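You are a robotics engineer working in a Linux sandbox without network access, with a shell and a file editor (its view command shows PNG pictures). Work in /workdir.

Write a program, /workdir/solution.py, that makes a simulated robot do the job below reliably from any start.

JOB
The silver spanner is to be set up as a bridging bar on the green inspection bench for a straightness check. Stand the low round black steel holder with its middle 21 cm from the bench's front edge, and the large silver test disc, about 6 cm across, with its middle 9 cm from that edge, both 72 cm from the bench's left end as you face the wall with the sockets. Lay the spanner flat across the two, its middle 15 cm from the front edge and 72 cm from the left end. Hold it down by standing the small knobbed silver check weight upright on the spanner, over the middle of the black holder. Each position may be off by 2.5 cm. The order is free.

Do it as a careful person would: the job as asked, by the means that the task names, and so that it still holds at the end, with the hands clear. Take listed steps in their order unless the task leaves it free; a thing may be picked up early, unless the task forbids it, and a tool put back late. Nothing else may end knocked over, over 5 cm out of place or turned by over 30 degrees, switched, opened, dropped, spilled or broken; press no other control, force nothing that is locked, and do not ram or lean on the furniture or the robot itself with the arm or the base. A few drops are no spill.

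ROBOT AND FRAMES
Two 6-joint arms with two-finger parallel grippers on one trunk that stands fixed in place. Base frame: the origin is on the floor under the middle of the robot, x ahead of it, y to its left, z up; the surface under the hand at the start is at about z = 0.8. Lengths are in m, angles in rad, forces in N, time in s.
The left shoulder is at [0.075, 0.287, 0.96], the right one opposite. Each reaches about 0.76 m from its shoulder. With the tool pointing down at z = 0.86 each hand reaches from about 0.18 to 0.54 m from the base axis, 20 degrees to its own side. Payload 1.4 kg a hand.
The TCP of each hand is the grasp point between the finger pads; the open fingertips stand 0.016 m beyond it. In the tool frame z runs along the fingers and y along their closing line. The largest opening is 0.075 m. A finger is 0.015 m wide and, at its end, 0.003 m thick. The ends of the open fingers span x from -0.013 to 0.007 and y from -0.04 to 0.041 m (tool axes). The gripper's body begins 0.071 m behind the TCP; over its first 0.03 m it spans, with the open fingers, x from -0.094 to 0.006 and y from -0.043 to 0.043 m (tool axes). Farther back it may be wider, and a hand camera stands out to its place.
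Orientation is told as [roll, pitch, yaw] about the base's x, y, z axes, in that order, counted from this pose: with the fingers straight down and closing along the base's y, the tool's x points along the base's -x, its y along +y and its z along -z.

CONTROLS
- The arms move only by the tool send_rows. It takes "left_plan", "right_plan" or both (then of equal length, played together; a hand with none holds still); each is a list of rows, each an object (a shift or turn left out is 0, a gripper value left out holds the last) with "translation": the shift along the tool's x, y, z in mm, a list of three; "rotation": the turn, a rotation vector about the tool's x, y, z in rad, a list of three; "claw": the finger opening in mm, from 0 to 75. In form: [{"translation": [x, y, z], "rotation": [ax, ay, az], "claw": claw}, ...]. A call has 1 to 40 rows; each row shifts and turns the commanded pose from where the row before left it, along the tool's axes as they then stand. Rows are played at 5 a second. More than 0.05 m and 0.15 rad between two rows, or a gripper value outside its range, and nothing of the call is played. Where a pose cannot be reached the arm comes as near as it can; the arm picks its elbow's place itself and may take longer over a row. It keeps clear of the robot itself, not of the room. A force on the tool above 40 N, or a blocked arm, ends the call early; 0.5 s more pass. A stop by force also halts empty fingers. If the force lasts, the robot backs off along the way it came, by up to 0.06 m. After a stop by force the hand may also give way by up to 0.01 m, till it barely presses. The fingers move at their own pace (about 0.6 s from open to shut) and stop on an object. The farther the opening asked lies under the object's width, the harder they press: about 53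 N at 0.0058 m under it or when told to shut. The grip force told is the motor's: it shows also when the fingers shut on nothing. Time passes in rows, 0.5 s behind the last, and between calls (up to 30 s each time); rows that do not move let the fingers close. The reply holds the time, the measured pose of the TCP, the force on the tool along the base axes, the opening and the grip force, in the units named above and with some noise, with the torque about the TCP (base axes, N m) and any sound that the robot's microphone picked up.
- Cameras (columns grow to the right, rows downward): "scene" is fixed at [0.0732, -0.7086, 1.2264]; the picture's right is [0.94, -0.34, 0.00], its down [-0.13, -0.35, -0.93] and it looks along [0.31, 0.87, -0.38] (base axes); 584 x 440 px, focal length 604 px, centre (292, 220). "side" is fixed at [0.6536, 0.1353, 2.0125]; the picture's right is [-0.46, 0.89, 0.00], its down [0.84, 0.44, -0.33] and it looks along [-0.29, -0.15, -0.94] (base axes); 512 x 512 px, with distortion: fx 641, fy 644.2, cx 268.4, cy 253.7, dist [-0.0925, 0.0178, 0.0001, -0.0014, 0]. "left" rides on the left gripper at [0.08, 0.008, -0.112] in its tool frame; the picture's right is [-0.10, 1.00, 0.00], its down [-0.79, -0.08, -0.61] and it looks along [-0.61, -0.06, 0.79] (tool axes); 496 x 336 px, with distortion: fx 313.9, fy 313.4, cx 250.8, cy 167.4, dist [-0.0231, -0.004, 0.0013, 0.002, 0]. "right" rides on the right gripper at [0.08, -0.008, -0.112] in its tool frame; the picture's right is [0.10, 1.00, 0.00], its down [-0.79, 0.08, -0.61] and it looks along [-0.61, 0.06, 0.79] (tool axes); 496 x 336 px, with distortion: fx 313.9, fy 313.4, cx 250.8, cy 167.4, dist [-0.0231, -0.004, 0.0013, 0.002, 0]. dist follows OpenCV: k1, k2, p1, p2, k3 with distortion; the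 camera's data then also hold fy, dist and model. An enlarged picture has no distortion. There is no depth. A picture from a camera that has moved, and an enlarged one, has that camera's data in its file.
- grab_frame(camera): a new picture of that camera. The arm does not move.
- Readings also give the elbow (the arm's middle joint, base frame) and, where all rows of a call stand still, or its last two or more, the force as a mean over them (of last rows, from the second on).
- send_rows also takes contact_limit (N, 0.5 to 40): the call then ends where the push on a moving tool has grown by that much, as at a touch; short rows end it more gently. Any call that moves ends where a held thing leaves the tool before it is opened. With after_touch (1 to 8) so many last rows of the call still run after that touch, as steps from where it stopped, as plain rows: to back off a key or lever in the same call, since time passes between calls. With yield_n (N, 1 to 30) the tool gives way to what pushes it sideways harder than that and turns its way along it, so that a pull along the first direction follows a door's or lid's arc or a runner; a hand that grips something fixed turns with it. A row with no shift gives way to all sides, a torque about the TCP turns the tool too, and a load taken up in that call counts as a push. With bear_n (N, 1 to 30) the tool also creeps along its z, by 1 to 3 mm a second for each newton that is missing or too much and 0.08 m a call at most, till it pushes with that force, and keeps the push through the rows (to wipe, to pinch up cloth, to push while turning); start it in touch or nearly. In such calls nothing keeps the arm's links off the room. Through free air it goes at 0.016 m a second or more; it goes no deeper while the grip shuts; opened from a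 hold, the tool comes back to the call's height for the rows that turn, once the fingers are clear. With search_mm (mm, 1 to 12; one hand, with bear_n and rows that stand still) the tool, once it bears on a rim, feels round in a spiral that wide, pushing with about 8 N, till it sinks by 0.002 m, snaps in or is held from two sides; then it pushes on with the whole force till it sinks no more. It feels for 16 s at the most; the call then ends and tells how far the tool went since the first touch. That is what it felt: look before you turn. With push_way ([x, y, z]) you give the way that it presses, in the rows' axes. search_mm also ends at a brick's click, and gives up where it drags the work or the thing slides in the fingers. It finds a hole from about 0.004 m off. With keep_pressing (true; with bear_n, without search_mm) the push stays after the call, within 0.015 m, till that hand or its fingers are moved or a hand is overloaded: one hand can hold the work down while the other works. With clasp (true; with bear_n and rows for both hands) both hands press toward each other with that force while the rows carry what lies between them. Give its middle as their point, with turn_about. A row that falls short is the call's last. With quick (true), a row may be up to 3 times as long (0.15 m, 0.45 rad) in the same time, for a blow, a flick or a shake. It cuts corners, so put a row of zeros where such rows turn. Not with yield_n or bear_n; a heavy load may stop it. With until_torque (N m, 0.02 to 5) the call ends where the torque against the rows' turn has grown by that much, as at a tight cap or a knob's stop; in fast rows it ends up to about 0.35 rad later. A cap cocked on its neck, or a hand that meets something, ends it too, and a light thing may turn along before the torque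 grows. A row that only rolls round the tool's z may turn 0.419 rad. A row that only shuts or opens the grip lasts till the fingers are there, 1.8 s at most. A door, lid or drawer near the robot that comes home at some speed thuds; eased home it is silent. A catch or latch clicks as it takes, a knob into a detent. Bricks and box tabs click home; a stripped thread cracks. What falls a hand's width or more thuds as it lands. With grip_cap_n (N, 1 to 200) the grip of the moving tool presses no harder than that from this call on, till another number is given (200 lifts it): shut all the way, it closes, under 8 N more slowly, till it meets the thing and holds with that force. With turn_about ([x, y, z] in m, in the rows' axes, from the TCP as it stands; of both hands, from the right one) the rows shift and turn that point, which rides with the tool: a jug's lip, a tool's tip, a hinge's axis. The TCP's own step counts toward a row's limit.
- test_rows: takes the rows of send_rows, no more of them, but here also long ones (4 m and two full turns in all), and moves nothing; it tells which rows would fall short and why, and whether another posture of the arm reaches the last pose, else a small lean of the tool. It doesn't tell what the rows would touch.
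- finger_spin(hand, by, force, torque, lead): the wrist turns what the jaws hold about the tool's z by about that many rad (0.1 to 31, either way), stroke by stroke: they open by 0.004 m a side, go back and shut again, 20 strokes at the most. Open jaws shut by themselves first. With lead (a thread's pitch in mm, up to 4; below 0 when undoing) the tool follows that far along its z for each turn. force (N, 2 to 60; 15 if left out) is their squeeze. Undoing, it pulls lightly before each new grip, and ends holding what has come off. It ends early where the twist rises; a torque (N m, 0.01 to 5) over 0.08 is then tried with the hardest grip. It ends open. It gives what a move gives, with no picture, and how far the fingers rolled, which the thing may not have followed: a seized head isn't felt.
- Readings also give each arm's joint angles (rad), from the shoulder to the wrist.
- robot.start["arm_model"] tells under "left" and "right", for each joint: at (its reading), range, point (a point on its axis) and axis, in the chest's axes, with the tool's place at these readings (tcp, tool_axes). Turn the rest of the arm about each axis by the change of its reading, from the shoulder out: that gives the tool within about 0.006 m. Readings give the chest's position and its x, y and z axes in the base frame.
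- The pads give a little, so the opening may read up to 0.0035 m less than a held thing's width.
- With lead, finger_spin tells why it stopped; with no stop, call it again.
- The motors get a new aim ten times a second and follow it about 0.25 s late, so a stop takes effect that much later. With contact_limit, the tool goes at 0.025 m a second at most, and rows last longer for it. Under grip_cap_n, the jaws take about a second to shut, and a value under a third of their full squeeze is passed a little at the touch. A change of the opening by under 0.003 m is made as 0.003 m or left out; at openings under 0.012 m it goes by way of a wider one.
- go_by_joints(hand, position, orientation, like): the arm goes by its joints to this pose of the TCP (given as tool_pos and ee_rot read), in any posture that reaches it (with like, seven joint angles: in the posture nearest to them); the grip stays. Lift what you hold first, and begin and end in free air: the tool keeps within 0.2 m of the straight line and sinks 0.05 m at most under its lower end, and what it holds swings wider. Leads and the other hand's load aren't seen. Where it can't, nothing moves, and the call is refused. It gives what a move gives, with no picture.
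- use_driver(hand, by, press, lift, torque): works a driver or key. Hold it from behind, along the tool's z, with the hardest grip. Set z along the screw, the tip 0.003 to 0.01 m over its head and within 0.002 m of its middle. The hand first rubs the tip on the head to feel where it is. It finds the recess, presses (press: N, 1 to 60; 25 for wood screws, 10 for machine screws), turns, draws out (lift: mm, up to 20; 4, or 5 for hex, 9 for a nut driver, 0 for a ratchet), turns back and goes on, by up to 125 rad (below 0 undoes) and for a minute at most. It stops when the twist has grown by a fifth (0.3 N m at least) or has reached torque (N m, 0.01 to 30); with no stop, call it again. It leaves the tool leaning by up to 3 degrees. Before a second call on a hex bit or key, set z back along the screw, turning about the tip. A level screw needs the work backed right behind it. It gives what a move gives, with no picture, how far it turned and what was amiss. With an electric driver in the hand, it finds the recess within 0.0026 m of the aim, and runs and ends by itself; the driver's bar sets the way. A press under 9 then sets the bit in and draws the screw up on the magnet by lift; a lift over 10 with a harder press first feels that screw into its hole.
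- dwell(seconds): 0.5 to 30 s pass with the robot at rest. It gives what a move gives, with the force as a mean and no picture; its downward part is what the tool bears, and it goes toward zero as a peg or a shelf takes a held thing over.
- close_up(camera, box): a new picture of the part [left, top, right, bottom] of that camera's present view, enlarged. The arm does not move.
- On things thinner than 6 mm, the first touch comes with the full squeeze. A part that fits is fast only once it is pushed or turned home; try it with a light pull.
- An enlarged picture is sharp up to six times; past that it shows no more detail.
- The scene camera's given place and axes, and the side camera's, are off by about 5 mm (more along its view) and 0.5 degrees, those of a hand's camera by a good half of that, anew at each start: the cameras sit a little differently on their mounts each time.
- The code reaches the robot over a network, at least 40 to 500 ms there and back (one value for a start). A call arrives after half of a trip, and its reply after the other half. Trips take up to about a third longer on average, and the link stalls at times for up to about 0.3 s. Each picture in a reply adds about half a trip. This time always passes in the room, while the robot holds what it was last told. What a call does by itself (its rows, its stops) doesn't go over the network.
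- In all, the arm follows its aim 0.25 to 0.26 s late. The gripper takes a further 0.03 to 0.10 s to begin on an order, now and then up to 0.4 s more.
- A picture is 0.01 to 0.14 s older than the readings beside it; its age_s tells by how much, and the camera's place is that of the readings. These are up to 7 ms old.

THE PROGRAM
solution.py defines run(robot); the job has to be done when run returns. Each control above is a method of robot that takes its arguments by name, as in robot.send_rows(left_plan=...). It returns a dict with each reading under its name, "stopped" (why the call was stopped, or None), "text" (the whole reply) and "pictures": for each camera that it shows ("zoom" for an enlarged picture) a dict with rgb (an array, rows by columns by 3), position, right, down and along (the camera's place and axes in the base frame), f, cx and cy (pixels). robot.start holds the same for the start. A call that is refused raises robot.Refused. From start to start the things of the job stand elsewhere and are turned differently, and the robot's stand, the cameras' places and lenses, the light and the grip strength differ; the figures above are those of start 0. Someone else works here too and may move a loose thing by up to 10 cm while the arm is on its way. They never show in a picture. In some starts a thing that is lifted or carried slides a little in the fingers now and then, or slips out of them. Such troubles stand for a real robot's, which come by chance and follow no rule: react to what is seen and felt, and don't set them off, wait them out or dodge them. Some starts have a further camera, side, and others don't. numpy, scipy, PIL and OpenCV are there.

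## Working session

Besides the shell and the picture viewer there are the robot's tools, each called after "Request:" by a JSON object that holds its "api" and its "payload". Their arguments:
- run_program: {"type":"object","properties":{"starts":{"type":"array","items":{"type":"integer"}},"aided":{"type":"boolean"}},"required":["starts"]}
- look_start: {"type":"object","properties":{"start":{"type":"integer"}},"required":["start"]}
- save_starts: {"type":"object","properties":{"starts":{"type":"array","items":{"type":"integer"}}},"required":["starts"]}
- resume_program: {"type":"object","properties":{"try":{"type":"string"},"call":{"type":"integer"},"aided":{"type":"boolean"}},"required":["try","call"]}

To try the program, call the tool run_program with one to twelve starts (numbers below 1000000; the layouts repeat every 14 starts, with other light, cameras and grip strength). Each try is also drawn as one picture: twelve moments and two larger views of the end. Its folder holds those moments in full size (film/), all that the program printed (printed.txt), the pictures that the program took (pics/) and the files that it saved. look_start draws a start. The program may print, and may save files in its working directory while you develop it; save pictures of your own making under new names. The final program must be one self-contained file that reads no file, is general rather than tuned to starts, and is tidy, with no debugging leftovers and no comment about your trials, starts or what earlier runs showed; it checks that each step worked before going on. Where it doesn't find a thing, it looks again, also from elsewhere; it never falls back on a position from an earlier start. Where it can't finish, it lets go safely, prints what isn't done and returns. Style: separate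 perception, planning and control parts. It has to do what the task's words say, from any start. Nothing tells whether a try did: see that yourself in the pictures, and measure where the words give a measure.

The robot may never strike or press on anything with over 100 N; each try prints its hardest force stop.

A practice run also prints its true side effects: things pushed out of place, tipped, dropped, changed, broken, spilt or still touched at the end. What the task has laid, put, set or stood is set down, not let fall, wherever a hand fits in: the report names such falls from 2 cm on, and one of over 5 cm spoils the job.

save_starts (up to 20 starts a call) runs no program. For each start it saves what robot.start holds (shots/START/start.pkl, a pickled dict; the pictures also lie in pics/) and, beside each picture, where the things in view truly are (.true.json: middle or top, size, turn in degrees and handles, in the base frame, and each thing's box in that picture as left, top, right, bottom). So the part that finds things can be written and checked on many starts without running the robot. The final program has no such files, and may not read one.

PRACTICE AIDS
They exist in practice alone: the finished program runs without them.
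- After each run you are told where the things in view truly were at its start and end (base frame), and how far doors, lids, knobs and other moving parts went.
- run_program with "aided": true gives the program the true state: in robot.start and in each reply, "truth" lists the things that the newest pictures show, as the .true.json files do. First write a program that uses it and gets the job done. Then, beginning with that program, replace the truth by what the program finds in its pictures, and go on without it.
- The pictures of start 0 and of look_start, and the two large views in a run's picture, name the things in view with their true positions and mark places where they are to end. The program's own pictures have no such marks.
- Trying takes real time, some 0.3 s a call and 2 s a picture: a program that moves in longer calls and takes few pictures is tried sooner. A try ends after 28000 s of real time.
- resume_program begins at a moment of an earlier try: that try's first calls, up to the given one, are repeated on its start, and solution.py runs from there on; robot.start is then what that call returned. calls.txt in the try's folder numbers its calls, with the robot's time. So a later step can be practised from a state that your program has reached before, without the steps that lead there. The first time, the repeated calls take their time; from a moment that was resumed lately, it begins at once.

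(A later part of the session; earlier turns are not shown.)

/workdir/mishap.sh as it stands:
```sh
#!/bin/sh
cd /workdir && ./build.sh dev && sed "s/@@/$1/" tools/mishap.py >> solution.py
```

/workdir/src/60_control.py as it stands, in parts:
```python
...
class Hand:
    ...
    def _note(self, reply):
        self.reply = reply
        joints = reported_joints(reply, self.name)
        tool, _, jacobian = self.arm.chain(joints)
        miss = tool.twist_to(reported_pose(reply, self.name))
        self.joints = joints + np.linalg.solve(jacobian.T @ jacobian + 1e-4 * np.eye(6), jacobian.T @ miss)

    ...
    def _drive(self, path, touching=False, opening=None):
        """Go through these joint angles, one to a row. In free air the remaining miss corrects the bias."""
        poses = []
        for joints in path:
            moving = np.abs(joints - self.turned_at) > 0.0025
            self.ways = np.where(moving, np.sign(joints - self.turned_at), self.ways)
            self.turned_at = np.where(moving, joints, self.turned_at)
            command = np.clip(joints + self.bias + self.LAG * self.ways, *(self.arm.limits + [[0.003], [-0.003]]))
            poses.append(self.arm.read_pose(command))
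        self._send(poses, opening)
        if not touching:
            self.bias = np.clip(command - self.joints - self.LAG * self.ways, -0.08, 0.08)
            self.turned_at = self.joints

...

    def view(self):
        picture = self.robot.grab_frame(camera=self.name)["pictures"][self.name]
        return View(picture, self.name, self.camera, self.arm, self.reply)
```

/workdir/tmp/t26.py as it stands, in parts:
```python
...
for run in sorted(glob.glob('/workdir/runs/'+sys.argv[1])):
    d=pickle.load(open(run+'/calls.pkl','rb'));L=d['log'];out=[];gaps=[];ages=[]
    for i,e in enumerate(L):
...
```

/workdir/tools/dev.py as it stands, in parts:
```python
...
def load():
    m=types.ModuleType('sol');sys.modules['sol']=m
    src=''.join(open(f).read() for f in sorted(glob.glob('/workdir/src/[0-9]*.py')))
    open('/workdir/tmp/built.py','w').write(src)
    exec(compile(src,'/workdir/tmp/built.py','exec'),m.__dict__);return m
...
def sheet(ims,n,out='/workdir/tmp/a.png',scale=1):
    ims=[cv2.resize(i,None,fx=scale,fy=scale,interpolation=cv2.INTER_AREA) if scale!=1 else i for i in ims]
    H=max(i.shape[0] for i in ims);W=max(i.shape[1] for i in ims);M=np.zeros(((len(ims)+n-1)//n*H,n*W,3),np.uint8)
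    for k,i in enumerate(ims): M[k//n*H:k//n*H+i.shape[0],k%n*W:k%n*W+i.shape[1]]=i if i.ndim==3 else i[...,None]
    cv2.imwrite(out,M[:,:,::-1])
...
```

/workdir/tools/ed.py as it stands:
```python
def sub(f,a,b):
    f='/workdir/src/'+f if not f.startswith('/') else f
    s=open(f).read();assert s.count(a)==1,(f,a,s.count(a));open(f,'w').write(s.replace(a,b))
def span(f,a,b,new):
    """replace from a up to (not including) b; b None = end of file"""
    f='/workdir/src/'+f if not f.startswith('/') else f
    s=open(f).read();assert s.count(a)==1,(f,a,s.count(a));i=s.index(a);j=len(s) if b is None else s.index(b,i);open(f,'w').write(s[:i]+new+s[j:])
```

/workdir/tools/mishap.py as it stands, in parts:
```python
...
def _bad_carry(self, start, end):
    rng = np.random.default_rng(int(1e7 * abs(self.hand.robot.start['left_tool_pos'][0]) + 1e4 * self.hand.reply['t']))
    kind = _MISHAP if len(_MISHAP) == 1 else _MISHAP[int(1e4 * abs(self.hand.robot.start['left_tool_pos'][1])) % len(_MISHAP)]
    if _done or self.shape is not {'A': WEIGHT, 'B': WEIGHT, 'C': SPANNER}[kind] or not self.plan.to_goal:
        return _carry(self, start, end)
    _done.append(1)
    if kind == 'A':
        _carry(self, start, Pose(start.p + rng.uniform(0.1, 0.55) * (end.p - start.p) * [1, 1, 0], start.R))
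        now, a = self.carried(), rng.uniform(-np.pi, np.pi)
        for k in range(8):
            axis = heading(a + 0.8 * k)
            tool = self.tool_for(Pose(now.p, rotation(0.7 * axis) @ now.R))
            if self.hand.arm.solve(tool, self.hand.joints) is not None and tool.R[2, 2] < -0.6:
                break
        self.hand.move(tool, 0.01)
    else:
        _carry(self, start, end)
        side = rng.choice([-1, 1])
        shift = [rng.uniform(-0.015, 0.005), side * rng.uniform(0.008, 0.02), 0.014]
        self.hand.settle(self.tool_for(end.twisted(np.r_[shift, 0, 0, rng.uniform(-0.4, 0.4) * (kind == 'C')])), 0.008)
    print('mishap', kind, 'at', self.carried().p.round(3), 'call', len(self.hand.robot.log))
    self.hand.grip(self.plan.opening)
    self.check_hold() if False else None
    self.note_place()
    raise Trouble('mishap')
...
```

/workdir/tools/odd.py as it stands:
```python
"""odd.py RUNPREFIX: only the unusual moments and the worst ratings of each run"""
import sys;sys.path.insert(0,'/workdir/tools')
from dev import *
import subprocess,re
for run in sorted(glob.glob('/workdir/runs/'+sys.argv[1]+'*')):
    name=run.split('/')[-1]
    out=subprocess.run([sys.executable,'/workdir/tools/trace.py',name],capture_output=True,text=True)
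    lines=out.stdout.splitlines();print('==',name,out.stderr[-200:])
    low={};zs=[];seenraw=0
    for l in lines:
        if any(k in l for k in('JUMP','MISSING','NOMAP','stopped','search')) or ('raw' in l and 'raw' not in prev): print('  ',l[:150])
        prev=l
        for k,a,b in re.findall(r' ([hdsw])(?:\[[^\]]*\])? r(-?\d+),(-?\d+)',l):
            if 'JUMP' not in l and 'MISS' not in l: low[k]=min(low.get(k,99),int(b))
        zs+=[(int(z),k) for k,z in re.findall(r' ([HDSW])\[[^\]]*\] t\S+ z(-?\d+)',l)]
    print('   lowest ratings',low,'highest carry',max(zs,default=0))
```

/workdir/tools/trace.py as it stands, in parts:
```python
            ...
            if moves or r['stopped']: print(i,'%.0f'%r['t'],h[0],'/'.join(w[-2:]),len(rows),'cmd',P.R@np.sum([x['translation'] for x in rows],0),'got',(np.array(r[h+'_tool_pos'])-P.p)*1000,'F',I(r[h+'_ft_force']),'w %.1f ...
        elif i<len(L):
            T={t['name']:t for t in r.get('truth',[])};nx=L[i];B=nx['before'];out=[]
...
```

```bash
cd /workdir && python3 tools/trace.py 014_start17 94 121 -m | cut -c1-150; python3 tools/odd.py 015; cat src/35_things.py
```

```text
94 r check_hold  D[5 -2 -0] t0/0 z0 r62,51/0.8
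95 111 r carry/settle 4 cmd [ 3.9  0.4 37.1] got [-11.7  -3.2   4.8] F [2 1 -3] w 61.3 
96 112 r carry/settle 4 cmd [15.2  3.8 20.6] got [ 7.1  2.3 15.4] F [6 2 -6] w 61.3 
97 113 r carry/settle 1 cmd [6.1 0.4 4.9] got [3.5 0.1 2.5] F [-3 -2 -6] w 61.3 
98 r check_hold  D[5 -2 1] t1/1 z22 r53,65/0.7
99 115 r _bad_carry/carry 4 cmd [-21.9   8.6   0.1] got [-16.5   5.3   2.9] F [8 2 -4] w 61.3 
100 116 r _bad_carry/carry 4 cmd [-32.6  16.5   0.5] got [-33.4  14.    1.3] F [6 1 -4] w 61.3 
101 118 r _bad_carry/carry 4 cmd [-40.9  28.8  -0. ] got [-41.1  26.3  -0.8] F [3 1 -5] w 61.3 
102 119 r _bad_carry/carry 4 cmd [-53.6  39.3   3. ] got [-52.9  39.3   0.9] F [4 2 -5] w 61.3 
103 120 r _bad_carry/carry 4 cmd [-60.1  46.4   3.5] got [-59.6  44.5   3.5] F [3 1 -4] w 61.3 
104 r check_hold map D[3 -3 5] t0/2 z27 r0,37/0.7
105 122 r set_down/settle 4 cmd [ -4.4  -3.5 -25.8] got [ -2.9  -3.2 -19.1] F [-2 -3 1] w 61.3 
106 123 r set_down/settle 1 cmd [ 0.6  2.6 -0. ] got [ 1.   1.3 -0.2] F [2 2 -2] w 61.3 
107 r check_hold  D[3 -4 5] t0/2 z8 r9,34/0.7
108 124 r set_down/lower 4 cmd [-0.4  0.2 -9.7] got [ 5.8  5.2 -3.6] F [-1 -0 1] w 61.3 
109 125 r set_down/lower 1 cmd [-0.1  0.  -3. ] got [ 1.4  1.1 -0.5] F [-0 -0 2] w 61.3 
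110 126 r set_down/settle 2 cmd [ 4.3  3.6 22.4] got [-6.2 -5.7  3.4] F [-0 1 -7] w 61.3 
111 r check_hold  D[3 -4 5] t0/2 z7 r7,30/0.7
112 128 r set_down/lower 4 cmd [ -5.6  -4.1 -17.8] got [ 3.   2.4 -2.8] F [-3 -2 2] w 61.3 
113 129 r set_down/lower 1 cmd [-0.1  0.  -3. ] got [ 1.9  1.7 -0.3] F [-1 -1 2] w 61.3 
114 130 r set_down/settle 2 cmd [ 4.3  3.5 22.3] got [-5.9 -4.6  2.6] F [-0 -0 -7] w 61.3 
115 r check_hold  D[3 -3 5] t0/2 z6 r4,27/0.7
116 131 r set_down/lower 3 cmd [ -4.4  -3.9 -17.3] got [ 1.4  1.8 -1.9] F [-2 -1 1] w 61.3 
117 132 r set_down/lower 1 cmd [-0.2  0.  -3. ] got [ 2.9  2.2 -0.6] F [-2 -1 1] w 61.3 
118 133 r let_go/grip 1 cmd [0. 0. 0.] got [6.1 5.1 4.4] F [-1 0 0] w 75.0 
119 134 r let_go 5 cmd [-8.4 -1.9 75.5] got [-8.5 -4.  72.8] F [1 0 -4] w 75.0 
120 136 r travel/travel 8 cmd [-84.1 -40.4 -14.4] got [-72.8 -34.6  36.8] F [-2 -0 -1] w 75.0 
== 015_start17   File "/workdir/tools/trace.py", line 32, in <module>
    print(i,e['kw']['camera'][0],w[-1],('' if not pl else 'map' if pl[0][1] else 'NOMAP'),*out)
            ~~~~~~~^^^^^^^^^^
KeyError: 'camera'

   44 r reach NOMAP h[11 2 0] r66,79,81/1.0
   54 64 r carry 3 cmd [-35.9   4.8 -14.8] got [-11.8  -6.1 -11.1] F [-7 -3 -2] w 0.0 stopped in row 1 (right hand): the held thing left the tool; the co
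   58 r inspect map h[3 -2 0] r15,42,72/1.0 JUMP16
   lowest ratings {'h': 76} highest carry (28, 'H')


# ----------------------------------------------------------------------------
# Perception: the things of the job
# ----------------------------------------------------------------------------

def circle(radius, z, count, x=0.0):
    """Points on a level circle, and its tangents."""
    angles = (np.arange(count) + 0.5) * 2 * np.pi / count
    cos, sin, zero = np.cos(angles), np.sin(angles), np.zeros(count)
    return np.column_stack([x + radius * cos, radius * sin, zero + z]), np.column_stack([-sin, cos, zero])


class RoundShape:
    """A turned thing, standing on the origin. Its profile and its visible rims are (radius, height) in mm."""

    round = True

    def __init__(self, name, profile, rims, face, tones, sure):
        self.name, self.tones, self.sure = name, tones, sure
        self.profile, self.rims = np.array(profile) / 1000, np.array(rims) / 1000
        self.radius, self.height = self.profile.max(0)
        self.faces = np.vstack([circle(r / 1000, z / 1000, 8)[0] for r, z in face])
        self.corners = np.vstack([circle(r, z, 12)[0] for r, z in self.profile])
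        self.discs = np.array([[0, 0, z, self.radius] for z in (0, 0.7 * self.height)])
        self.lever = 0.6 * self.height

    def top_at(self, spots):
        """The height of its top at each spot; nan beside it."""
        return np.where(level_distance(spots, 0) < self.radius, self.height, np.nan)

    def surround(self, eye):
        """Spots on the bench beside the thing that it does not hide."""
        spots = circle(self.radius + 0.008, 0, 16)[0]
        return spots[spots[:, :2] @ eye[:2] > -0.3 * self.radius * np.linalg.norm(eye[:2])]

    def edges(self, eye):
        """Points and tangents of the edges seen from eye."""
        parts = [circle(r, z, int(12 + 900 * r)) for r, z in self.rims]
        across = np.cross(UP, eye) / (np.linalg.norm(eye[:2]) + 1e-9)
        for (r0, z0), (r1, z1) in zip(self.profile, self.profile[1:]):
            if r0 == r1 and np.linalg.norm(eye[:2]) > 0.5 * abs(eye[2]):
                for z, side in itertools.product(np.arange(z0 + 0.002, z1, 0.003), (-1, 1)):
                    parts.append(([side * r0 * across + z * UP], [UP]))
        points, tangents = (np.vstack(part) for part in zip(*parts))
        rays = (eye - points) / np.linalg.norm(eye - points, axis=1, keepdims=True)
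        probes = points[:, None] + rays[:, None] * np.arange(0.002, 0.05, 0.002)[:, None]
        walls = np.interp(probes[..., 2], self.profile[:, 1], self.profile[:, 0], left=0, right=0)
        seen = (np.linalg.norm(probes[..., :2], axis=2) > walls - 0.0004).all(1)
        return points[seen], tangents[seen]


class SpannerShape:
    """The spanner at rest on the origin, with x from its ring to its open head."""

    name, round, tones, sure = "spanner", False, (1, 0.5), 0.6
    height, lever = 0.009, 0.07
    RING_X, RING_RADIUS, RING_BORE = -0.0767, 0.0103, 0.007
    HEAD_X, HEAD_RADIUS, HEAD_TOP = 0.0723, 0.0147, 0.0058

    def __init__(self):
        xs = np.linspace(-0.064, 0.056, 25)
        halves = np.interp(xs, [-0.064, -0.058, 0, 0.04, 0.058], [0.0065, 0.006, 0.0066, 0.0072, 0.0093])
        shaft = np.column_stack([xs, halves, np.interp(xs, [-0.066, 0.058], [0.0062, 0.005])])
        parts = [(side, np.gradient(side, axis=0)) for side in (shaft, shaft * [1, -1, 1])]
        for x, radius, z, hidden in ((self.RING_X, self.RING_RADIUS, self.height, (0.8, 1.1)),
                                     (self.RING_X, self.RING_BORE, self.height, (1.1, 1.1)),
                                     (self.HEAD_X, self.HEAD_RADIUS, self.HEAD_TOP, (0.6, 0.75))):
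            points, tangents = circle(radius, z, int(12 + 1200 * radius), x)
            seen = (tangents[:, 1] < hidden[0]) & (tangents[:, 1] > -hidden[1])
            parts.append((points[seen], tangents[seen]))
        self.points, self.tangents = (np.vstack(part) for part in zip(*parts))
        self.faces = shaft[::2] * [1, 0, 1]
        self.beside = np.vstack([(shaft[1::4] + [0, 0.008, 0]) * [1, side, 0] for side in (-1, 1)])
        self.corners = np.vstack([circle(radius, z, 12, x)[0] for z in (0, self.height)
                                  for x, radius in ((self.RING_X, self.RING_RADIUS), (self.HEAD_X, self.HEAD_RADIUS))])
        xs = np.linspace(self.RING_X, self.HEAD_X, 13)
        self.discs = np.column_stack([xs, 0 * xs, 0 * xs, np.where(xs > 0.06, self.HEAD_RADIUS, self.RING_RADIUS)])

    def top_at(self, spots):
        over = level_distance(spots[:, None], self.discs[:, :3]) < self.discs[:, 3]
        return np.where(over[:, 0], self.height, np.where(over.any(1), self.HEAD_TOP, np.nan))

    def surround(self, eye):
        return self.beside

    def edges(self, eye):
        return self.points, self.tangents


HOLDER = RoundShape("holder", profile=[(26, 0), (26, 6), (24, 6.1), (24, 18)],
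                    rims=[(26, 0), (25.7, 6), (23.6, 18), (7.2, 18)], face=[(12, 18), (19, 18)],
                    tones=(0, 1), sure=0.45)
DISC = RoundShape("disc", profile=[(32, 0), (32, 15)], rims=[(32, 0), (31.6, 14.7)], face=[(12, 15), (26, 15)],
                  tones=(1, 0.4), sure=0.45)
WEIGHT = RoundShape("weight", profile=[(12, 0), (12, 22), (10.8, 23), (4.5, 23.1), (4.5, 29), (7.5, 30.4),
                                       (7.5, 33.4), (6.3, 35)],
                    rims=[(12, 0), (11.6, 22.4), (6.9, 34.3)], face=[(4, 35), (9.5, 23)],
                    tones=(1, 1), sure=0.42)
SPANNER = SpannerShape()
SHAPES = (HOLDER, DISC, SPANNER, WEIGHT)


def toppled(shape, pose):
    return shape.round and pose.pitch > 0.8


def turns_freely(shape, pose):
    """Whether the thing is the same at any yaw."""
    return shape.round and not toppled(shape, pose)


def on_its_side(shape):
    """A round thing's pose when it lies on the origin and points along x."""
    return turned_pose([-0.3 * shape.height, 0, shape.radius], pitch=np.pi / 2)


class Evidence:
    """What a view shows at each pixel, and how well a shape at a pose agrees with that."""

    def __init__(self, view, hidden=None):
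        self.view, self.eye = view, view.eye
        self.known = view.clear(2) & framed(view.inside.shape, 2)
        if hidden is not None:
            self.known &= ~hidden
        brightness, greenness, redness = view.colours(0.7)
        slopes = sum((cv2.Sobel(layer, -1, 1, 0) / 8 + 1j * cv2.Sobel(layer, -1, 0, 1) / 8) ** 2
                     for layer in (brightness, 1.5 * greenness))
        slope = np.sqrt(slopes) * 10000
        thin = cv2.Canny(slope.real.astype(np.int16), slope.imag.astype(np.int16), 60, 60, L2gradient=True) > 0
        slopes *= (thin & self.known) / (np.abs(slopes) + 0.02 ** 2)
        self.doubled = np.dstack([slopes.real, slopes.imag]).astype(np.float32)
        self.ridges = {}
        green = view.bench_mask()
        level = np.median(brightness[green & self.known]) if (green & self.known).any() else brightness.mean()
        grey = np.clip((0.12 - greenness) / 0.05, 0, 1) * np.clip((0.4 - np.abs(redness)) / 0.15, 0, 1)
        dark = np.clip((level - brightness) / 0.3 + 0.3, 0, 1)
        kinds = np.dstack([grey * (1 - dark), grey * dark, green, self.known])
        self.kinds = (kinds * self.known[..., None]).astype(np.float32)

    def _ridge(self, width):
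        """Edge directions (doubled angles), spread over about that many pixels."""
        level = int(np.clip(round(2 * np.log2(width)), 0, 7))
        if level not in self.ridges:
            sigma = 2 ** (level / 2)
            self.ridges[level] = np.dstack([2.5 * sigma * blurred(self.doubled, sigma), self.known]).astype(np.float32)
        return self.ridges[level]

    def _pixels(self, points, places, axes):
        return self.view.project(places[:, None] + points @ axes.transpose(0, 2, 1), self.eye)

    def edge_support(self, edges, places, axes, slack):
        """For each pose the share of the edges that are found within slack, and the share in view."""
        points, tangents = edges
        pixels = self._pixels(points, places, axes)
        ways = (self._pixels(points + 0.01 * tangents, places, axes) - pixels) @ [1, 1j]
        ways = -ways ** 2 / (np.abs(ways) ** 2 + 1e-9)
        width = slack * self.view.K[0, 0] / np.linalg.norm(places.mean(0) - self.eye.p)
        found = sample(self._ridge(width), pixels)
        support = np.tanh(1.5 * (found[..., 0] * ways.real + found[..., 1] * ways.imag))
        return support.mean(1), found[..., 2].mean(1)

    def colour_support(self, shape, eye, places, axes):
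        """For each pose the share of its face with the shape's colour, and that of green beside it."""
        face, beside = (sample(self.kinds, self._pixels(points, places, axes)).mean(1)
                        for points in (shape.faces, shape.surround(eye)))
        return face[:, :2] @ shape.tones / np.maximum(face[:, 3], 0.3), beside[:, 2] / np.maximum(beside[:, 3], 0.3)

    def fit(self, shape, pose, moves, slack):
        """The best pose nearby; moves are the twists for a step of 1 m, and slack is the first step."""
        moves = np.array(moves, float)
        steps = np.array(list(itertools.product((0, -1, 1, -2, 2), repeat=len(moves)))) @ moves
        while slack > 0.0001:
            edges = shape.edges(pose.local(self.eye.p))
            axes = Rotation.from_rotvec(slack * steps[:, 3:]).as_matrix() @ pose.R
            places = pose.p + slack * steps[:, :3]
            support, seen = self.edge_support(edges, places, axes, slack)
            best = np.argmax(support / np.maximum(seen, 0.3))
            pose, slack = Pose(places[best], axes[best]), slack * 0.55
        return pose

    def rating(self, shape, pose, slack=0.0008, on_bench=True):
        """How well the shape at this pose agrees with the picture (0 to 1), and the share of it in view."""
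        eye, places, axes = pose.local(self.eye.p), pose.p[None], pose.R[None]
        (support,), (seen,) = self.edge_support(shape.edges(eye), places, axes, slack)
        (face,), (beside,) = self.colour_support(shape, eye, places, axes)
        colour = min(1, 0.2 + 1.2 * face) * (min(1, 0.4 + 1.2 * beside) if on_bench else 1)
        return colour * support / max(seen, 0.3), seen

    def candidates(self, shape, near, within, posture, count=3):
        """Poses round a point, on a top at its height, at which this view may show the shape in that posture."""
        steps = np.arange(-within, within, 0.004)
        places = np.stack(np.broadcast_arrays(near[0] + steps[:, None], near[1] + steps, near[2]), -1).reshape(-1, 3)
        places = places[np.linalg.norm(places - self.eye.p, axis=1) < 0.55]
        free = turns_freely(shape, posture)
        spots = shape.faces[::3] if free else np.array([[0, 0, 0.006]])
        kinds = sample(self.kinds, self.view.project(places[:, None] + spots, self.eye))
        places = places[kinds[..., :2].mean(1) @ shape.tones > 0.35]
        if not len(places):
            return []
        if free:
            yaws = np.arctan2(self.eye.p[1] - places[:, 1], self.eye.p[0] - places[:, 0])
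        else:
            yaws = np.arange(0, 2 * np.pi, 0.0055 / shape.lever)
            places, yaws = np.repeat(places, len(yaws), axis=0), np.tile(yaws, len(places))
        axes = Rotation.from_rotvec(yaws[:, None] * UP).as_matrix()
        places, axes = places + axes @ posture.p, axes @ posture.R
        face, beside = self.colour_support(shape, np.array([0.2, 0, 0.25]), places, axes)
        scores = np.minimum(1, 0.2 + face) * np.minimum(1, 0.3 + beside)
        order = np.argsort(-scores)[:1200 if free else 2400]
        places, axes, scores = places[order], axes[order], scores[order]
        eyes = np.einsum("nji,nj->ni", axes, self.eye.p - places)
        ways = np.round(2 * eyes / np.linalg.norm(eyes, axis=1, keepdims=True)) @ [1, 5, 25]
        for alike in ways == np.unique(ways)[:, None]:
            scores[alike] *= self.edge_support(shape.edges(eyes[alike].mean(0)), places[alike], axes[alike], 0.002)[0]
        poses = []
        while len(poses) < count and scores.max() > 0.15:
            best = scores.argmax()
            poses.append(Pose(places[best], axes[best]))
            alike = free or axes[:, :, 1] @ axes[best, :, 1] > 0
            scores[alike & (np.linalg.norm(places - places[best], axis=1) < 0.015)] = 0
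        return poses


def level_moves(shape, pose):
    """The twists by which a shape can lie elsewhere on a level top."""
    return np.diag([1, 1, 0, 0, 0, 1 / shape.lever])[[0, 1] if turns_freely(shape, pose) else [0, 1, 5]]
```

```bash
cd /workdir && PYTHONPATH=tools python3 - <<'E'
from ed import *
sub('60_control.py','''        """Go through these joint angles, one to a row. In free air the remaining miss corrects the bias."""
        poses = []
''','''        """Go through these joint angles, one to a row, and stop gently. In free air the miss corrects the bias."""
        poses, last_step = [], path[-1] - ([self.joints] + path)[-2]
        if np.abs(last_step).max() > 0.04:
            path = path[:-1] + [path[-1] - rest * last_step for rest in (0.4, 0.12, 0)]
''')
sub('60_control.py','''    def view(self):
''','''    def view(self):
        """A picture taken once the arm has come to rest."""
        self._note(self.robot.dwell(seconds=0.6))
''')
E
sed -i "s/        elif i<len(L):/        elif i<len(L) and e['call']=='grab_frame':/" tools/trace.py
grep -n "mishap\|0.7 \* axis" tools/mishap.py | head; sed -i 's/rotation(0.7 \* axis)/rotation(1.05 * axis)/; s/tool.R\[2, 2\] < -0.6/tool.R[2, 2] < -0.55/; s/heading(a + 0.8 \* k)/heading(a + 0.4 * k)/; s/for k in range(8):/for k in range(16):/' tools/mishap.py; ./mishap.sh A
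```

```text
18:            tool = self.tool_for(Pose(now.p, rotation(0.7 * axis) @ now.R))
27:    print('mishap', kind, 'at', self.carried().p.round(3), 'call', len(self.hand.robot.log))
31:    raise Trouble('mishap')
1866 solution.py
```

Request:
{"api": "run_program", "payload": {"starts": [15,16,18], "aided": true}}

```text
start 15: the program ran to its end; ended at 538 s after 316 calls; force stops 0; side effects: none; picture: runs/016_start15/film.png
truly, at the start (base frame, m): threaded bolt holder middle [0.571, 0.034, 0.809], turned 122.0 degrees; inspection bench front top [0.42, -0.05, 0.8], turned -90.0 degrees; hardness test block middle [0.55, -0.158, 0.807], turned -89.0 degrees; spanner middle [0.423, 0.256, 0.804], turned 0.0 degrees; check weight middle [0.348, -0.15, 0.818], turned 21.0 degrees; m-sixteen test stud middle [0.69, 0.17, 0.933], turned -90.0 degrees; m-twenty-four gauged nut middle [0.68, -0.145, 0.855], turned -90.0 degrees; m-sixteen test stud middle [0.69, 0.24, 0.933], turned -90.0 degrees; m-twenty gauged nut middle [0.68, -0.07, 0.854], turned -90.0 degrees; m-sixteen gauged nut middle [0.68, 0.005, 0.853], turned -90.0 degrees; m-sixteen test stud middle [0.69, 0.31, 0.933], turned -90.0 degrees; stud rack middle [0.69, 0.24, 0.834], turned -90.0 degrees; bare steel zero plate middle [0.61, 0.395, 0.807], turned -83.0 degrees
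truly, at the end (base frame, m): threaded bolt holder middle [0.496, -0.057, 0.809], turned 110.0 degrees; inspection bench front top [0.42, -0.05, 0.8], turned -90.0 degrees; hardness test block middle [0.37, -0.053, 0.807], turned -81.0 degrees; spanner middle [0.428, -0.054, 0.82], turned 0.0 degrees; check weight middle [0.497, -0.054, 0.841], turned 59.0 degrees; torque wrench head middle [0.35, -0.756, 0.807], turned to 0.0 degrees (shut 0.0, open 14.0); m-sixteen hex nut middle [0.622, 0.498, 0.81], turned -67.0 degrees; m-sixteen hex nut middle [0.622, 0.56, 0.81], turned -54.0 degrees; bare steel zero plate middle [0.61, 0.395, 0.807], turned -83.0 degrees; sample tray middle [0.65, 0.56, 0.812], turned -90.0 degrees; m-sixteen hex bolt middle [0.67, -0.53, 0.813], turned -170.0 degrees; sorting tray middle [0.67, -0.53, 0.815], turned -90.0 degrees; m-sixteen hex nut middle [0.678, 0.498, 0.81], turned -55.0 degrees; m-sixteen hex nut middle [0.678, 0.56, 0.81], turned -67.0 degrees; sorting tray middle [0.67, -0.34, 0.815], turned -90.0 degrees
truly, parts that move: torque wrench head turns from 0 (shut) to 14 (open) degrees: 0 at the start, 0 to 0 on the way, 0 at the end; coating thickness gauge power switch turns from 0 (shut) to 90 (open) degrees: 0 at the start, 0 to 0 on the way, 0 at the end; coating thickness gauge zero button slides from 0 (shut) to 4 (open) mm: -0 at the start, -0 to -0 on the way, -0 at the end; demagnetiser power switch turns from 0 (shut) to 90 (open) degrees: 0 at the start, 0 to 0 on the way, 0 at the end; torque checker power switch turns from 0 (shut) to 90 (open) degrees: 0 at the start, 0 to 0 on the way, 0 at the end
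mishap A at [ 0.432 -0.1    0.823] call 188
the right arm does not reach; looking again
The bridging bar is set up.

start 16: the program ran to its end; ended at 691 s after 500 calls; force stops 0; side effects: weight tipped; picture: runs/016_start16/film.png
truly, at the start (base frame, m): threaded bolt holder middle [0.592, -0.047, 0.809], turned 148.0 degrees; inspection bench front top [0.42, -0.1, 0.8], turned -90.0 degrees; hardness test block middle [0.588, -0.164, 0.807], turned 93.0 degrees; spanner middle [0.476, 0.176, 0.804], turned 0.0 degrees; check weight middle [0.371, -0.162, 0.818], turned 125.0 degrees; m-sixteen hex nut middle [0.622, 0.451, 0.81], turned -67.0 degrees; bare steel zero plate middle [0.61, 0.348, 0.807], turned -83.0 degrees; m-sixteen hex nut middle [0.622, 0.513, 0.81], turned -54.0 degrees; m-twenty-four gauged nut middle [0.68, -0.195, 0.855], turned -90.0 degrees; m-twenty gauged nut middle [0.68, -0.12, 0.854], turned -90.0 degrees; m-sixteen hex nut middle [0.622, 0.575, 0.81], turned -38.0 degrees; sample tray middle [0.65, 0.513, 0.812], turned -90.0 degrees; m-sixteen gauged nut middle [0.68, -0.045, 0.853], turned -90.0 degrees; m-sixteen hex nut middle [0.678, 0.451, 0.81], turned -55.0 degrees; m-sixteen hex nut middle [0.678, 0.513, 0.81], turned -67.0 degrees; m-sixteen test stud middle [0.69, 0.263, 0.933], turned -90.0 degrees
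truly, at the end (base frame, m): threaded bolt holder middle [0.497, -0.103, 0.809], turned 149.0 degrees; inspection bench front top [0.42, -0.1, 0.8], turned -90.0 degrees; hardness test block middle [0.37, -0.101, 0.807], turned 97.0 degrees; spanner middle [0.425, -0.008, 0.804], turned 0.0 degrees; check weight middle [0.449, -0.154, 0.812], turned -122.0 degrees; m-sixteen hex nut middle [0.622, 0.513, 0.81], turned -54.0 degrees; m-sixteen hex nut middle [0.622, 0.451, 0.81], turned -67.0 degrees; m-sixteen hex nut middle [0.622, 0.575, 0.81], turned -38.0 degrees; bare steel zero plate middle [0.61, 0.348, 0.807], turned -83.0 degrees; sample tray middle [0.65, 0.513, 0.812], turned -90.0 degrees; sorting tray middle [0.67, -0.39, 0.815], turned -90.0 degrees; m-sixteen hex bolt middle [0.67, -0.58, 0.813], turned -170.0 degrees
truly, parts that move: coating thickness gauge power switch turns from 0 (shut) to 90 (open) degrees: 0 at the start, 0 to 0 on the way, 0 at the end; coating thickness gauge zero button slides from 0 (shut) to 4 (open) mm: -0 at the start, -0 to -0 on the way, -0 at the end; torque checker clear button slides from 0 (shut) to 4 (open) mm: -0 at the start, -0 to -0 on the way, -0 at the end
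the holder is not where it was seen; looking again
mishap A at [ 0.401 -0.167  0.822] call 214
mishap; looking again
the weight is not where it was seen; looking again
the weight is not where it was seen; looking again
the weight is not where it was seen; looking again
the weight is not where it was seen; looking again
the weight is not where it was seen; looking again
the weight is not where it was seen; looking again
the weight is not where it was seen; looking again
the weight is not properly in the fingers; looking again
the weight is not where it was seen; looking again
the weight is not where it was seen; looking again
the weight is not where it was seen; looking again
the weight is not properly in the fingers; looking again
the weight is not where it was seen; looking again
the weight is not where it was seen; looking again
the weight is not where it was seen; looking again
the weight is not where it was seen; looking again
the weight is not where it was seen; looking again
the weight is not where it was seen; looking again
the weight is not where it was seen; looking again
the weight is not where it was seen; looking again
the weight is not where it was seen; looking again
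the weight is not where it was seen; looking again
the weight is not where it was seen; looking again
Not in place: spanner, weight

start 18: the program ran to its end; ended at 467 s after 293 calls; force stops 0; side effects: none; picture: runs/016_start18/film.png
truly, at the start (base frame, m): threaded bolt holder middle [0.624, 0.06, 0.809], turned 133.0 degrees; inspection bench front top [0.42, -0.05, 0.8], turned -90.0 degrees; hardness test block middle [0.582, -0.068, 0.807], turned 153.0 degrees; spanner middle [0.438, 0.157, 0.804], turned 0.0 degrees; check weight middle [0.324, -0.123, 0.818], turned -89.0 degrees; m-sixteen test stud middle [0.69, 0.159, 0.933], turned -90.0 degrees; m-twenty-four gauged nut middle [0.68, -0.145, 0.855], turned -90.0 degrees; m-twenty gauged nut middle [0.68, -0.07, 0.854], turned -90.0 degrees; m-sixteen test stud middle [0.69, 0.229, 0.933], turned -90.0 degrees; m-sixteen gauged nut middle [0.68, 0.005, 0.853], turned -90.0 degrees; m-sixteen test stud middle [0.69, 0.299, 0.933], turned -90.0 degrees; bare steel zero plate middle [0.61, 0.384, 0.807], turned -83.0 degrees; stud rack middle [0.69, 0.229, 0.834], turned -90.0 degrees
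truly, at the end (base frame, m): threaded bolt holder middle [0.494, -0.057, 0.809], turned 116.0 degrees; inspection bench front top [0.42, -0.05, 0.8], turned -90.0 degrees; hardness test block middle [0.369, -0.054, 0.807], turned 167.0 degrees; spanner middle [0.43, -0.056, 0.82], turned 0.0 degrees; check weight middle [0.497, -0.056, 0.841], turned -86.0 degrees; m-sixteen hex nut middle [0.622, 0.487, 0.81], turned -67.0 degrees; m-sixteen hex nut middle [0.622, 0.549, 0.81], turned -54.0 degrees; bare steel zero plate middle [0.61, 0.384, 0.807], turned -83.0 degrees; m-sixteen hex nut middle [0.622, 0.611, 0.81], turned -38.0 degrees; sample tray middle [0.65, 0.549, 0.812], turned -90.0 degrees; m-sixteen hex bolt middle [0.67, -0.53, 0.813], turned -170.0 degrees; m-sixteen hex nut middle [0.678, 0.487, 0.81], turned -55.0 degrees; sorting tray middle [0.67, -0.53, 0.815], turned -90.0 degrees; m-sixteen hex nut middle [0.678, 0.549, 0.81], turned -67.0 degrees; sorting tray middle [0.67, -0.34, 0.815], turned -90.0 degrees
truly, parts that move: coating thickness gauge power switch turns from 0 (shut) to 90 (open) degrees: 0 at the start, 0 to 0 on the way, 0 at the end; coating thickness gauge zero button slides from 0 (shut) to 4 (open) mm: -0 at the start, -0 to -0 on the way, -0 at the end; torque checker power switch turns from 0 (shut) to 90 (open) degrees: 0 at the start, 0 to 0 on the way, 0 at the end; torque checker clear button slides from 0 (shut) to 4 (open) mm: -0 at the start, -0 to -0 on the way, -0 at the end
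mishap A at [ 0.385 -0.099  0.822] call 192
the right arm does not reach; looking again
The bridging bar is set up.
```

```bash
cd /workdir && python3 tools/trace.py 016_start16 210 330 | cut -c1-170; echo; python3 tools/trace.py 016_start15 185 330 | cut -c1-170; echo;  python3 tools/trace.py 016_start18 190 330 | cut -c1-170; cat tools/dev.py
```

```text
210 r check_hold  W[-1 1 1] t0/0 z23 r76,76/0.6
213 r check_hold map W[-1 1 -0] t0/1 z24 r76,76/0.6
220 r inspect map w[-59 -46 5] r0,1,47/1.0 MISSING
223 r inspect map w[-0 -0 0] r1,2,43/0.3 JUMP72
226 r reach map s[-1 -0 1] r78,83,83/0.5
229 r reach map s[-2 -0 1] r78,79,79/0.6
234 r check_hold  S[-2 -1 1] t1/1 z17
237 r check_hold  S[-2 0 1] t1/1 z62
242 r check_hold map S[-2 -0 0] t1/1 z20 w[15 26 0] r1,5/1.0 MISSING
248 r check_hold  S[-3 0 -0] t0/1 z9 w[15 26 0] MISSING
255 r inspect map s[-0 0 0] r54,85,85/1.0 w[15 26 0] MISSING
258 r search map w[15 26 0] MISSING
261 r search map w[15 26 0] MISSING
264 r search map w[-1 -1 0] JUMP31
267 r reach map w[34 43 23] r27,32,57/1.0 JUMP60
272 r inspect map h[-0 1 0] r77,79,79/0.7 d[-1 2 0] r60,62,61/1.0 s[-0 0 0] r84,84,84/0.8 w[34 43 23] r5,27,35/1.0
275 r reach map w[33 37 23] r16,39,37/1.0
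280 r reach map w[33 37 23] r9,0,32/1.0 MISSING
285 r inspect map h[-0 1 0] r78,78,79/0.6 d[-1 1 0] r58,59,60/1.0 s[-0 -0 0] r84,85,85/0.8 w[33 37 23] r-1,27,35/1.0
288 r reach map w[33 37 23] r8,0,37/1.0 MISSING
293 r inspect map h[-0 1 0] r80,80,81/0.6 d[-2 1 0] r58,58,60/1.0 s[-0 0 0] r84,85,85/0.8 w[33 37 23] r2,27,35/1.0
296 r reach map w[33 37 23] r6,0,32/1.0 MISSING
301 r inspect map h[0 1 0] r81,82,83/0.6 d[-1 2 0] r58,59,59/1.0 s[-0 0 0] r83,83,83/0.8 w[27 40 23] r3,30,31/1.0 JUMP7
304 r reach map w[27 40 23] r31,0,41/1.0 MISSING
309 r inspect map h[-1 0 0] r73,77,77/0.8 d[-2 1 0] r60,61,61/1.0 s[-0 0 0] r84,84,45/0.8 w[27 40 23] r28,28,32/1.0
312 r reach map w[27 42 23] r50,35,39/1.0
316 r reach map w[27 42 23] r9,0,42/1.0 MISSING
321 r inspect map h[-1 1 0] r75,79,78/0.7 d[-2 2 0] r60,61,61/1.0 s[-0 0 0] r85,85,85/0.8 w[27 42 23] r23,28,29/1.0
324 r reach map w[27 42 23] r-1,-0,38/1.0 MISSING
329 r inspect map h[-1 1 0] r76,77,79/0.8 d[-2 1 0] r61,62,60/1.0 s[-0 0 0] r84,84,84/0.8 w[27 42 23] r21,27,32/1.0

187 r check_hold map W[-1 0 1] t0/1 z26 r63,71/0.6
193 r inspect map w[0 1 0] r1,24,45/1.0 JUMP16
197 l reach map w[0 1 0] r59,60,30/1.0
203 l reach map w[1 1 0] r66,70,22/1.0
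210 l check_hold  W[2 1 -0] t90/90 z12 r66,82/0.7
214 l check_hold  W[2 1 1] t90/90 z42 r80,88/0.5
221 l check_hold map W[0 -2 -0] t90/90 z37 r65,73/0.5
224 l check_hold  W[0 -2 -1] t90/90 z21 r69,71/0.5
232 l inspect map w[0 1 0] r18,33,38/1.0
236 r reach map w[0 1 0] r21,25,40/1.0
240 r reach map w[0 1 0] r15,21,49/1.0
245 r check_hold  W[-1 1 -0] t90/90 z12 r39,26/0.5
249 r check_hold  W[-1 0 1] t90/90 z36 r18,25/0.6
257 r check_hold map W[-0 0 1] t10/10 z26 r51,52/0.6
260 r check_hold  W[-0 1 1] t10/10 z8 r57,56/0.6
265 r check_hold  W[-0 1 1] t9/9 z11 r61,62/0.6
272 r check_hold  raw[-1 2 3]t10 W[-3 2 1] t13/9 z9 r-13,50/0.6
280 r inspect map w[-1 1 -0] r8,61,60/1.0
283 r reach map w[-1 1 -0] r63,63,64/1.0
288 r reach map w[-1 1 -0] r62,63,64/1.0
296 r check_hold  W[-0 0 -0] t0/0 z0 r70,72/0.6
300 r check_hold  W[-1 1 1] t0/0 z25 r81,82/0.6
305 r check_hold map W[0 1 0] t0/0 z38 r76,81/0.6
308 r check_hold  W[0 1 0] t1/1 z31 r77,81/0.6
315 r inspect map h[-1 2 0] r66,76,63/0.5 d[-2 2 0] r51,56,54/0.9 s[-1 0 1] r76,82,82/1.0 w[-2 1 1] r39,53,47/1.0

191 r check_hold map W[-0 0 -0] t0/0 z24 r82,82/0.6
197 r inspect map w[-22 -4 5] r11,16,45/1.0 MISSING
200 r inspect map
203 r inspect map w[-22 -4 5] r-3,16,55/1.0 MISSING
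206 r search map w[-22 -4 5] MISSING
209 r search map w[-22 -4 5] MISSING
212 r search map w[-22 -4 5] MISSING
215 r search map w[0 0 0] JUMP20
218 r reach map w[-0 0 0] r34,36,74/1.0
222 r reach map w[0 0 0] r48,48,75/1.0
228 r check_hold  W[0 -0 -0] t90/90 z12 r55,54/0.6
232 r check_hold  W[1 -2 1] t90/90 z48 r53,55/0.6
238 r check_hold map W[0 1 0] t25/26 z29 r37,41/0.6
242 r check_hold  W[-1 2 0] t25/25 z13 r44,48/0.6
247 r check_hold  W[0 -0 1] t25/25 z12 r48,50/0.6
255 r check_hold  W[0 1 1] t25/25 z13 r45,49/0.6
262 r inspect map w[-0 0 -0] r6,9,61/1.0 JUMP12
265 r reach map w[-1 0 -0] r65,66,67/1.0
268 r reach map w[0 0 -0] r59,61,62/1.0
273 r check_hold  W[0 0 -0] t0/0 z0 r63,86/0.6
276 r check_hold  W[0 -1 1] t1/1 z21 r78,80/0.6
281 r check_hold map W[-1 1 -1] t0/0 z35 r75,78/0.6
285 r check_hold  W[0 1 0] t0/0 z34 r74,73/0.6
292 r inspect map h[0 2 0] r64,54/0.5 d[-1 1 0] r70,75,70/0.9 s[-1 -0 1] r67,82,82/0.9 w[-1 2 1] r54,60,41/1.0
import sys,glob,pickle,types,time
import numpy as np,cv2
np.set_printoptions(suppress=True,linewidth=200,precision=1)
def load():
    m=types.ModuleType('sol');sys.modules['sol']=m
    src=''.join(open(f).read() for f in sorted(glob.glob('/workdir/src/[0-9]*.py')))
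    open('/workdir/tmp/built.py','w').write(src)
    exec(compile(src,'/workdir/tmp/built.py','exec'),m.__dict__);return m
S=load()
def read(run):
    d=pickle.load(open(f'/workdir/runs/{run}/log.pkl','rb'));st=d['start']
    arms={h:S.ArmModel(st,h) for h in S.HANDS};cams={h:S.HandCamera(st,h) for h in S.HANDS}
    V=[];last=st;T={t['name']:t for t in st.get('truth',[])}
    for e in d['log']:
        r=e['reply']
        if 't' in r: last=r
        if 'T' in e: T={**e['T'],**T}
        for k,p in r.get('pictures',{}).items():
            if k in S.HANDS or (k=='zoom' and e.get('cam') in S.HANDS):
                h=e['hand'];v=S.View(p,h,cams[h],arms[h],last);v.tag=e['tag'];v.truth={t['name']:t for t in r.get('truth',[])};V.append(v)
    return st,arms,cams,V,T
def sheet(ims,n,out='/workdir/tmp/a.png',scale=1):
    ims=[cv2.resize(i,None,fx=scale,fy=scale,interpolation=cv2.INTER_AREA) if scale!=1 else i for i in ims]
    H=max(i.shape[0] for i in ims);W=max(i.shape[1] for i in ims);M=np.zeros(((len(ims)+n-1)//n*H,n*W,3),np.uint8)
    for k,i in enumerate(ims): M[k//n*H:k//n*H+i.shape[0],k%n*W:k%n*W+i.shape[1]]=i if i.ndim==3 else i[...,None]
    cv2.imwrite(out,M[:,:,::-1])
ref=np.load('/workdir/tools/map.npz')
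def prepared(run):
    """survey-calibrated views (cached)"""
    st,arms,cams,V,T=read(run);sv=[v for v in V if v.tag=='sweep'][:20]
    for h in S.HANDS: S.calibrate_camera(cams[h],[v for v in sv if v.hand==h])
    M=S.BenchMap(sv)
    b=T['inspection bench front']['top'];R=S.Sheet(np.round([b[0]*1000-180,b[1]*1000-500]),S.blurred(ref['t'],0.7),ref['ok'].astype(np.float32))
    f=R.match(M.sheet,30);A,_=cv2.estimateAffine2D(f[0][:,:2]*1000,f[1][:,:2]*1000,ransacReprojThreshold=5)
    tomap=lambda p:np.r_[(A@np.r_[p[0]*1000,p[1]*1000,1])/1000,p[2]]
    return st,arms,cams,V,T,sv,M,tomap
RUNS=['007_start%d'%i for i in (0,2,3,5,6,7)]
N={'holder':'threaded bolt holder','disc':'hardness test block','spanner':'spanner','weight':'check weight'}
def crop(v,sh,q,txt='',half=50,k=3):
    c=v.project(q.p+[0,0,.008]);M=np.array([[k,0,k*(half-c[0])],[0,k,k*(half-c[1])]],float)
    im=cv2.warpAffine(v.rgb,M,(2*half*k,)*2,flags=cv2.INTER_CUBIC)
    for p in v.project(q.apply(sh.edges(q.local(v.eye.p))[0])): cv2.circle(im,tuple(np.round((M@np.r_[p,1])*16).astype(int).tolist()),12,(255,0,0),-1,cv2.LINE_AA,4)
    cv2.putText(im,txt,(2,12),0,.45,(255,255,0));return im
def scene_of(path):
    sc,arms=pickle.load(open(path,'rb'));SH={s.name:s for s in S.SHAPES}
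    sc.poses={SH[k.name]:p for k,p in sc.poses.items()};sc.missing={SH[k.name] for k in sc.missing};return sc,arms
```

```bash
cd /workdir && cat > tools/pics.py <<'E'
"""pics.py RUN i j ...: the pictures of these calls"""
import sys;sys.path.insert(0,'/workdir/tools')
from dev import *
d=pickle.load(open(glob.glob('/workdir/runs/'+sys.argv[1]+'*')[0]+'/calls.pkl','rb'));L=d['log'];ims=[]
for i in map(int,sys.argv[2:]):
    e=L[i-1];im=e['reply']['pictures'][e['kw']['camera']]['rgb'].copy();cv2.putText(im,str(i),(4,16),0,.6,(255,255,0),2);ims.append(im)
sheet(ims,3 if len(ims)>4 else 2)
E
python3 tools/pics.py 016_start16 220 223 258 264 267 272
```

```text
(no output)
```

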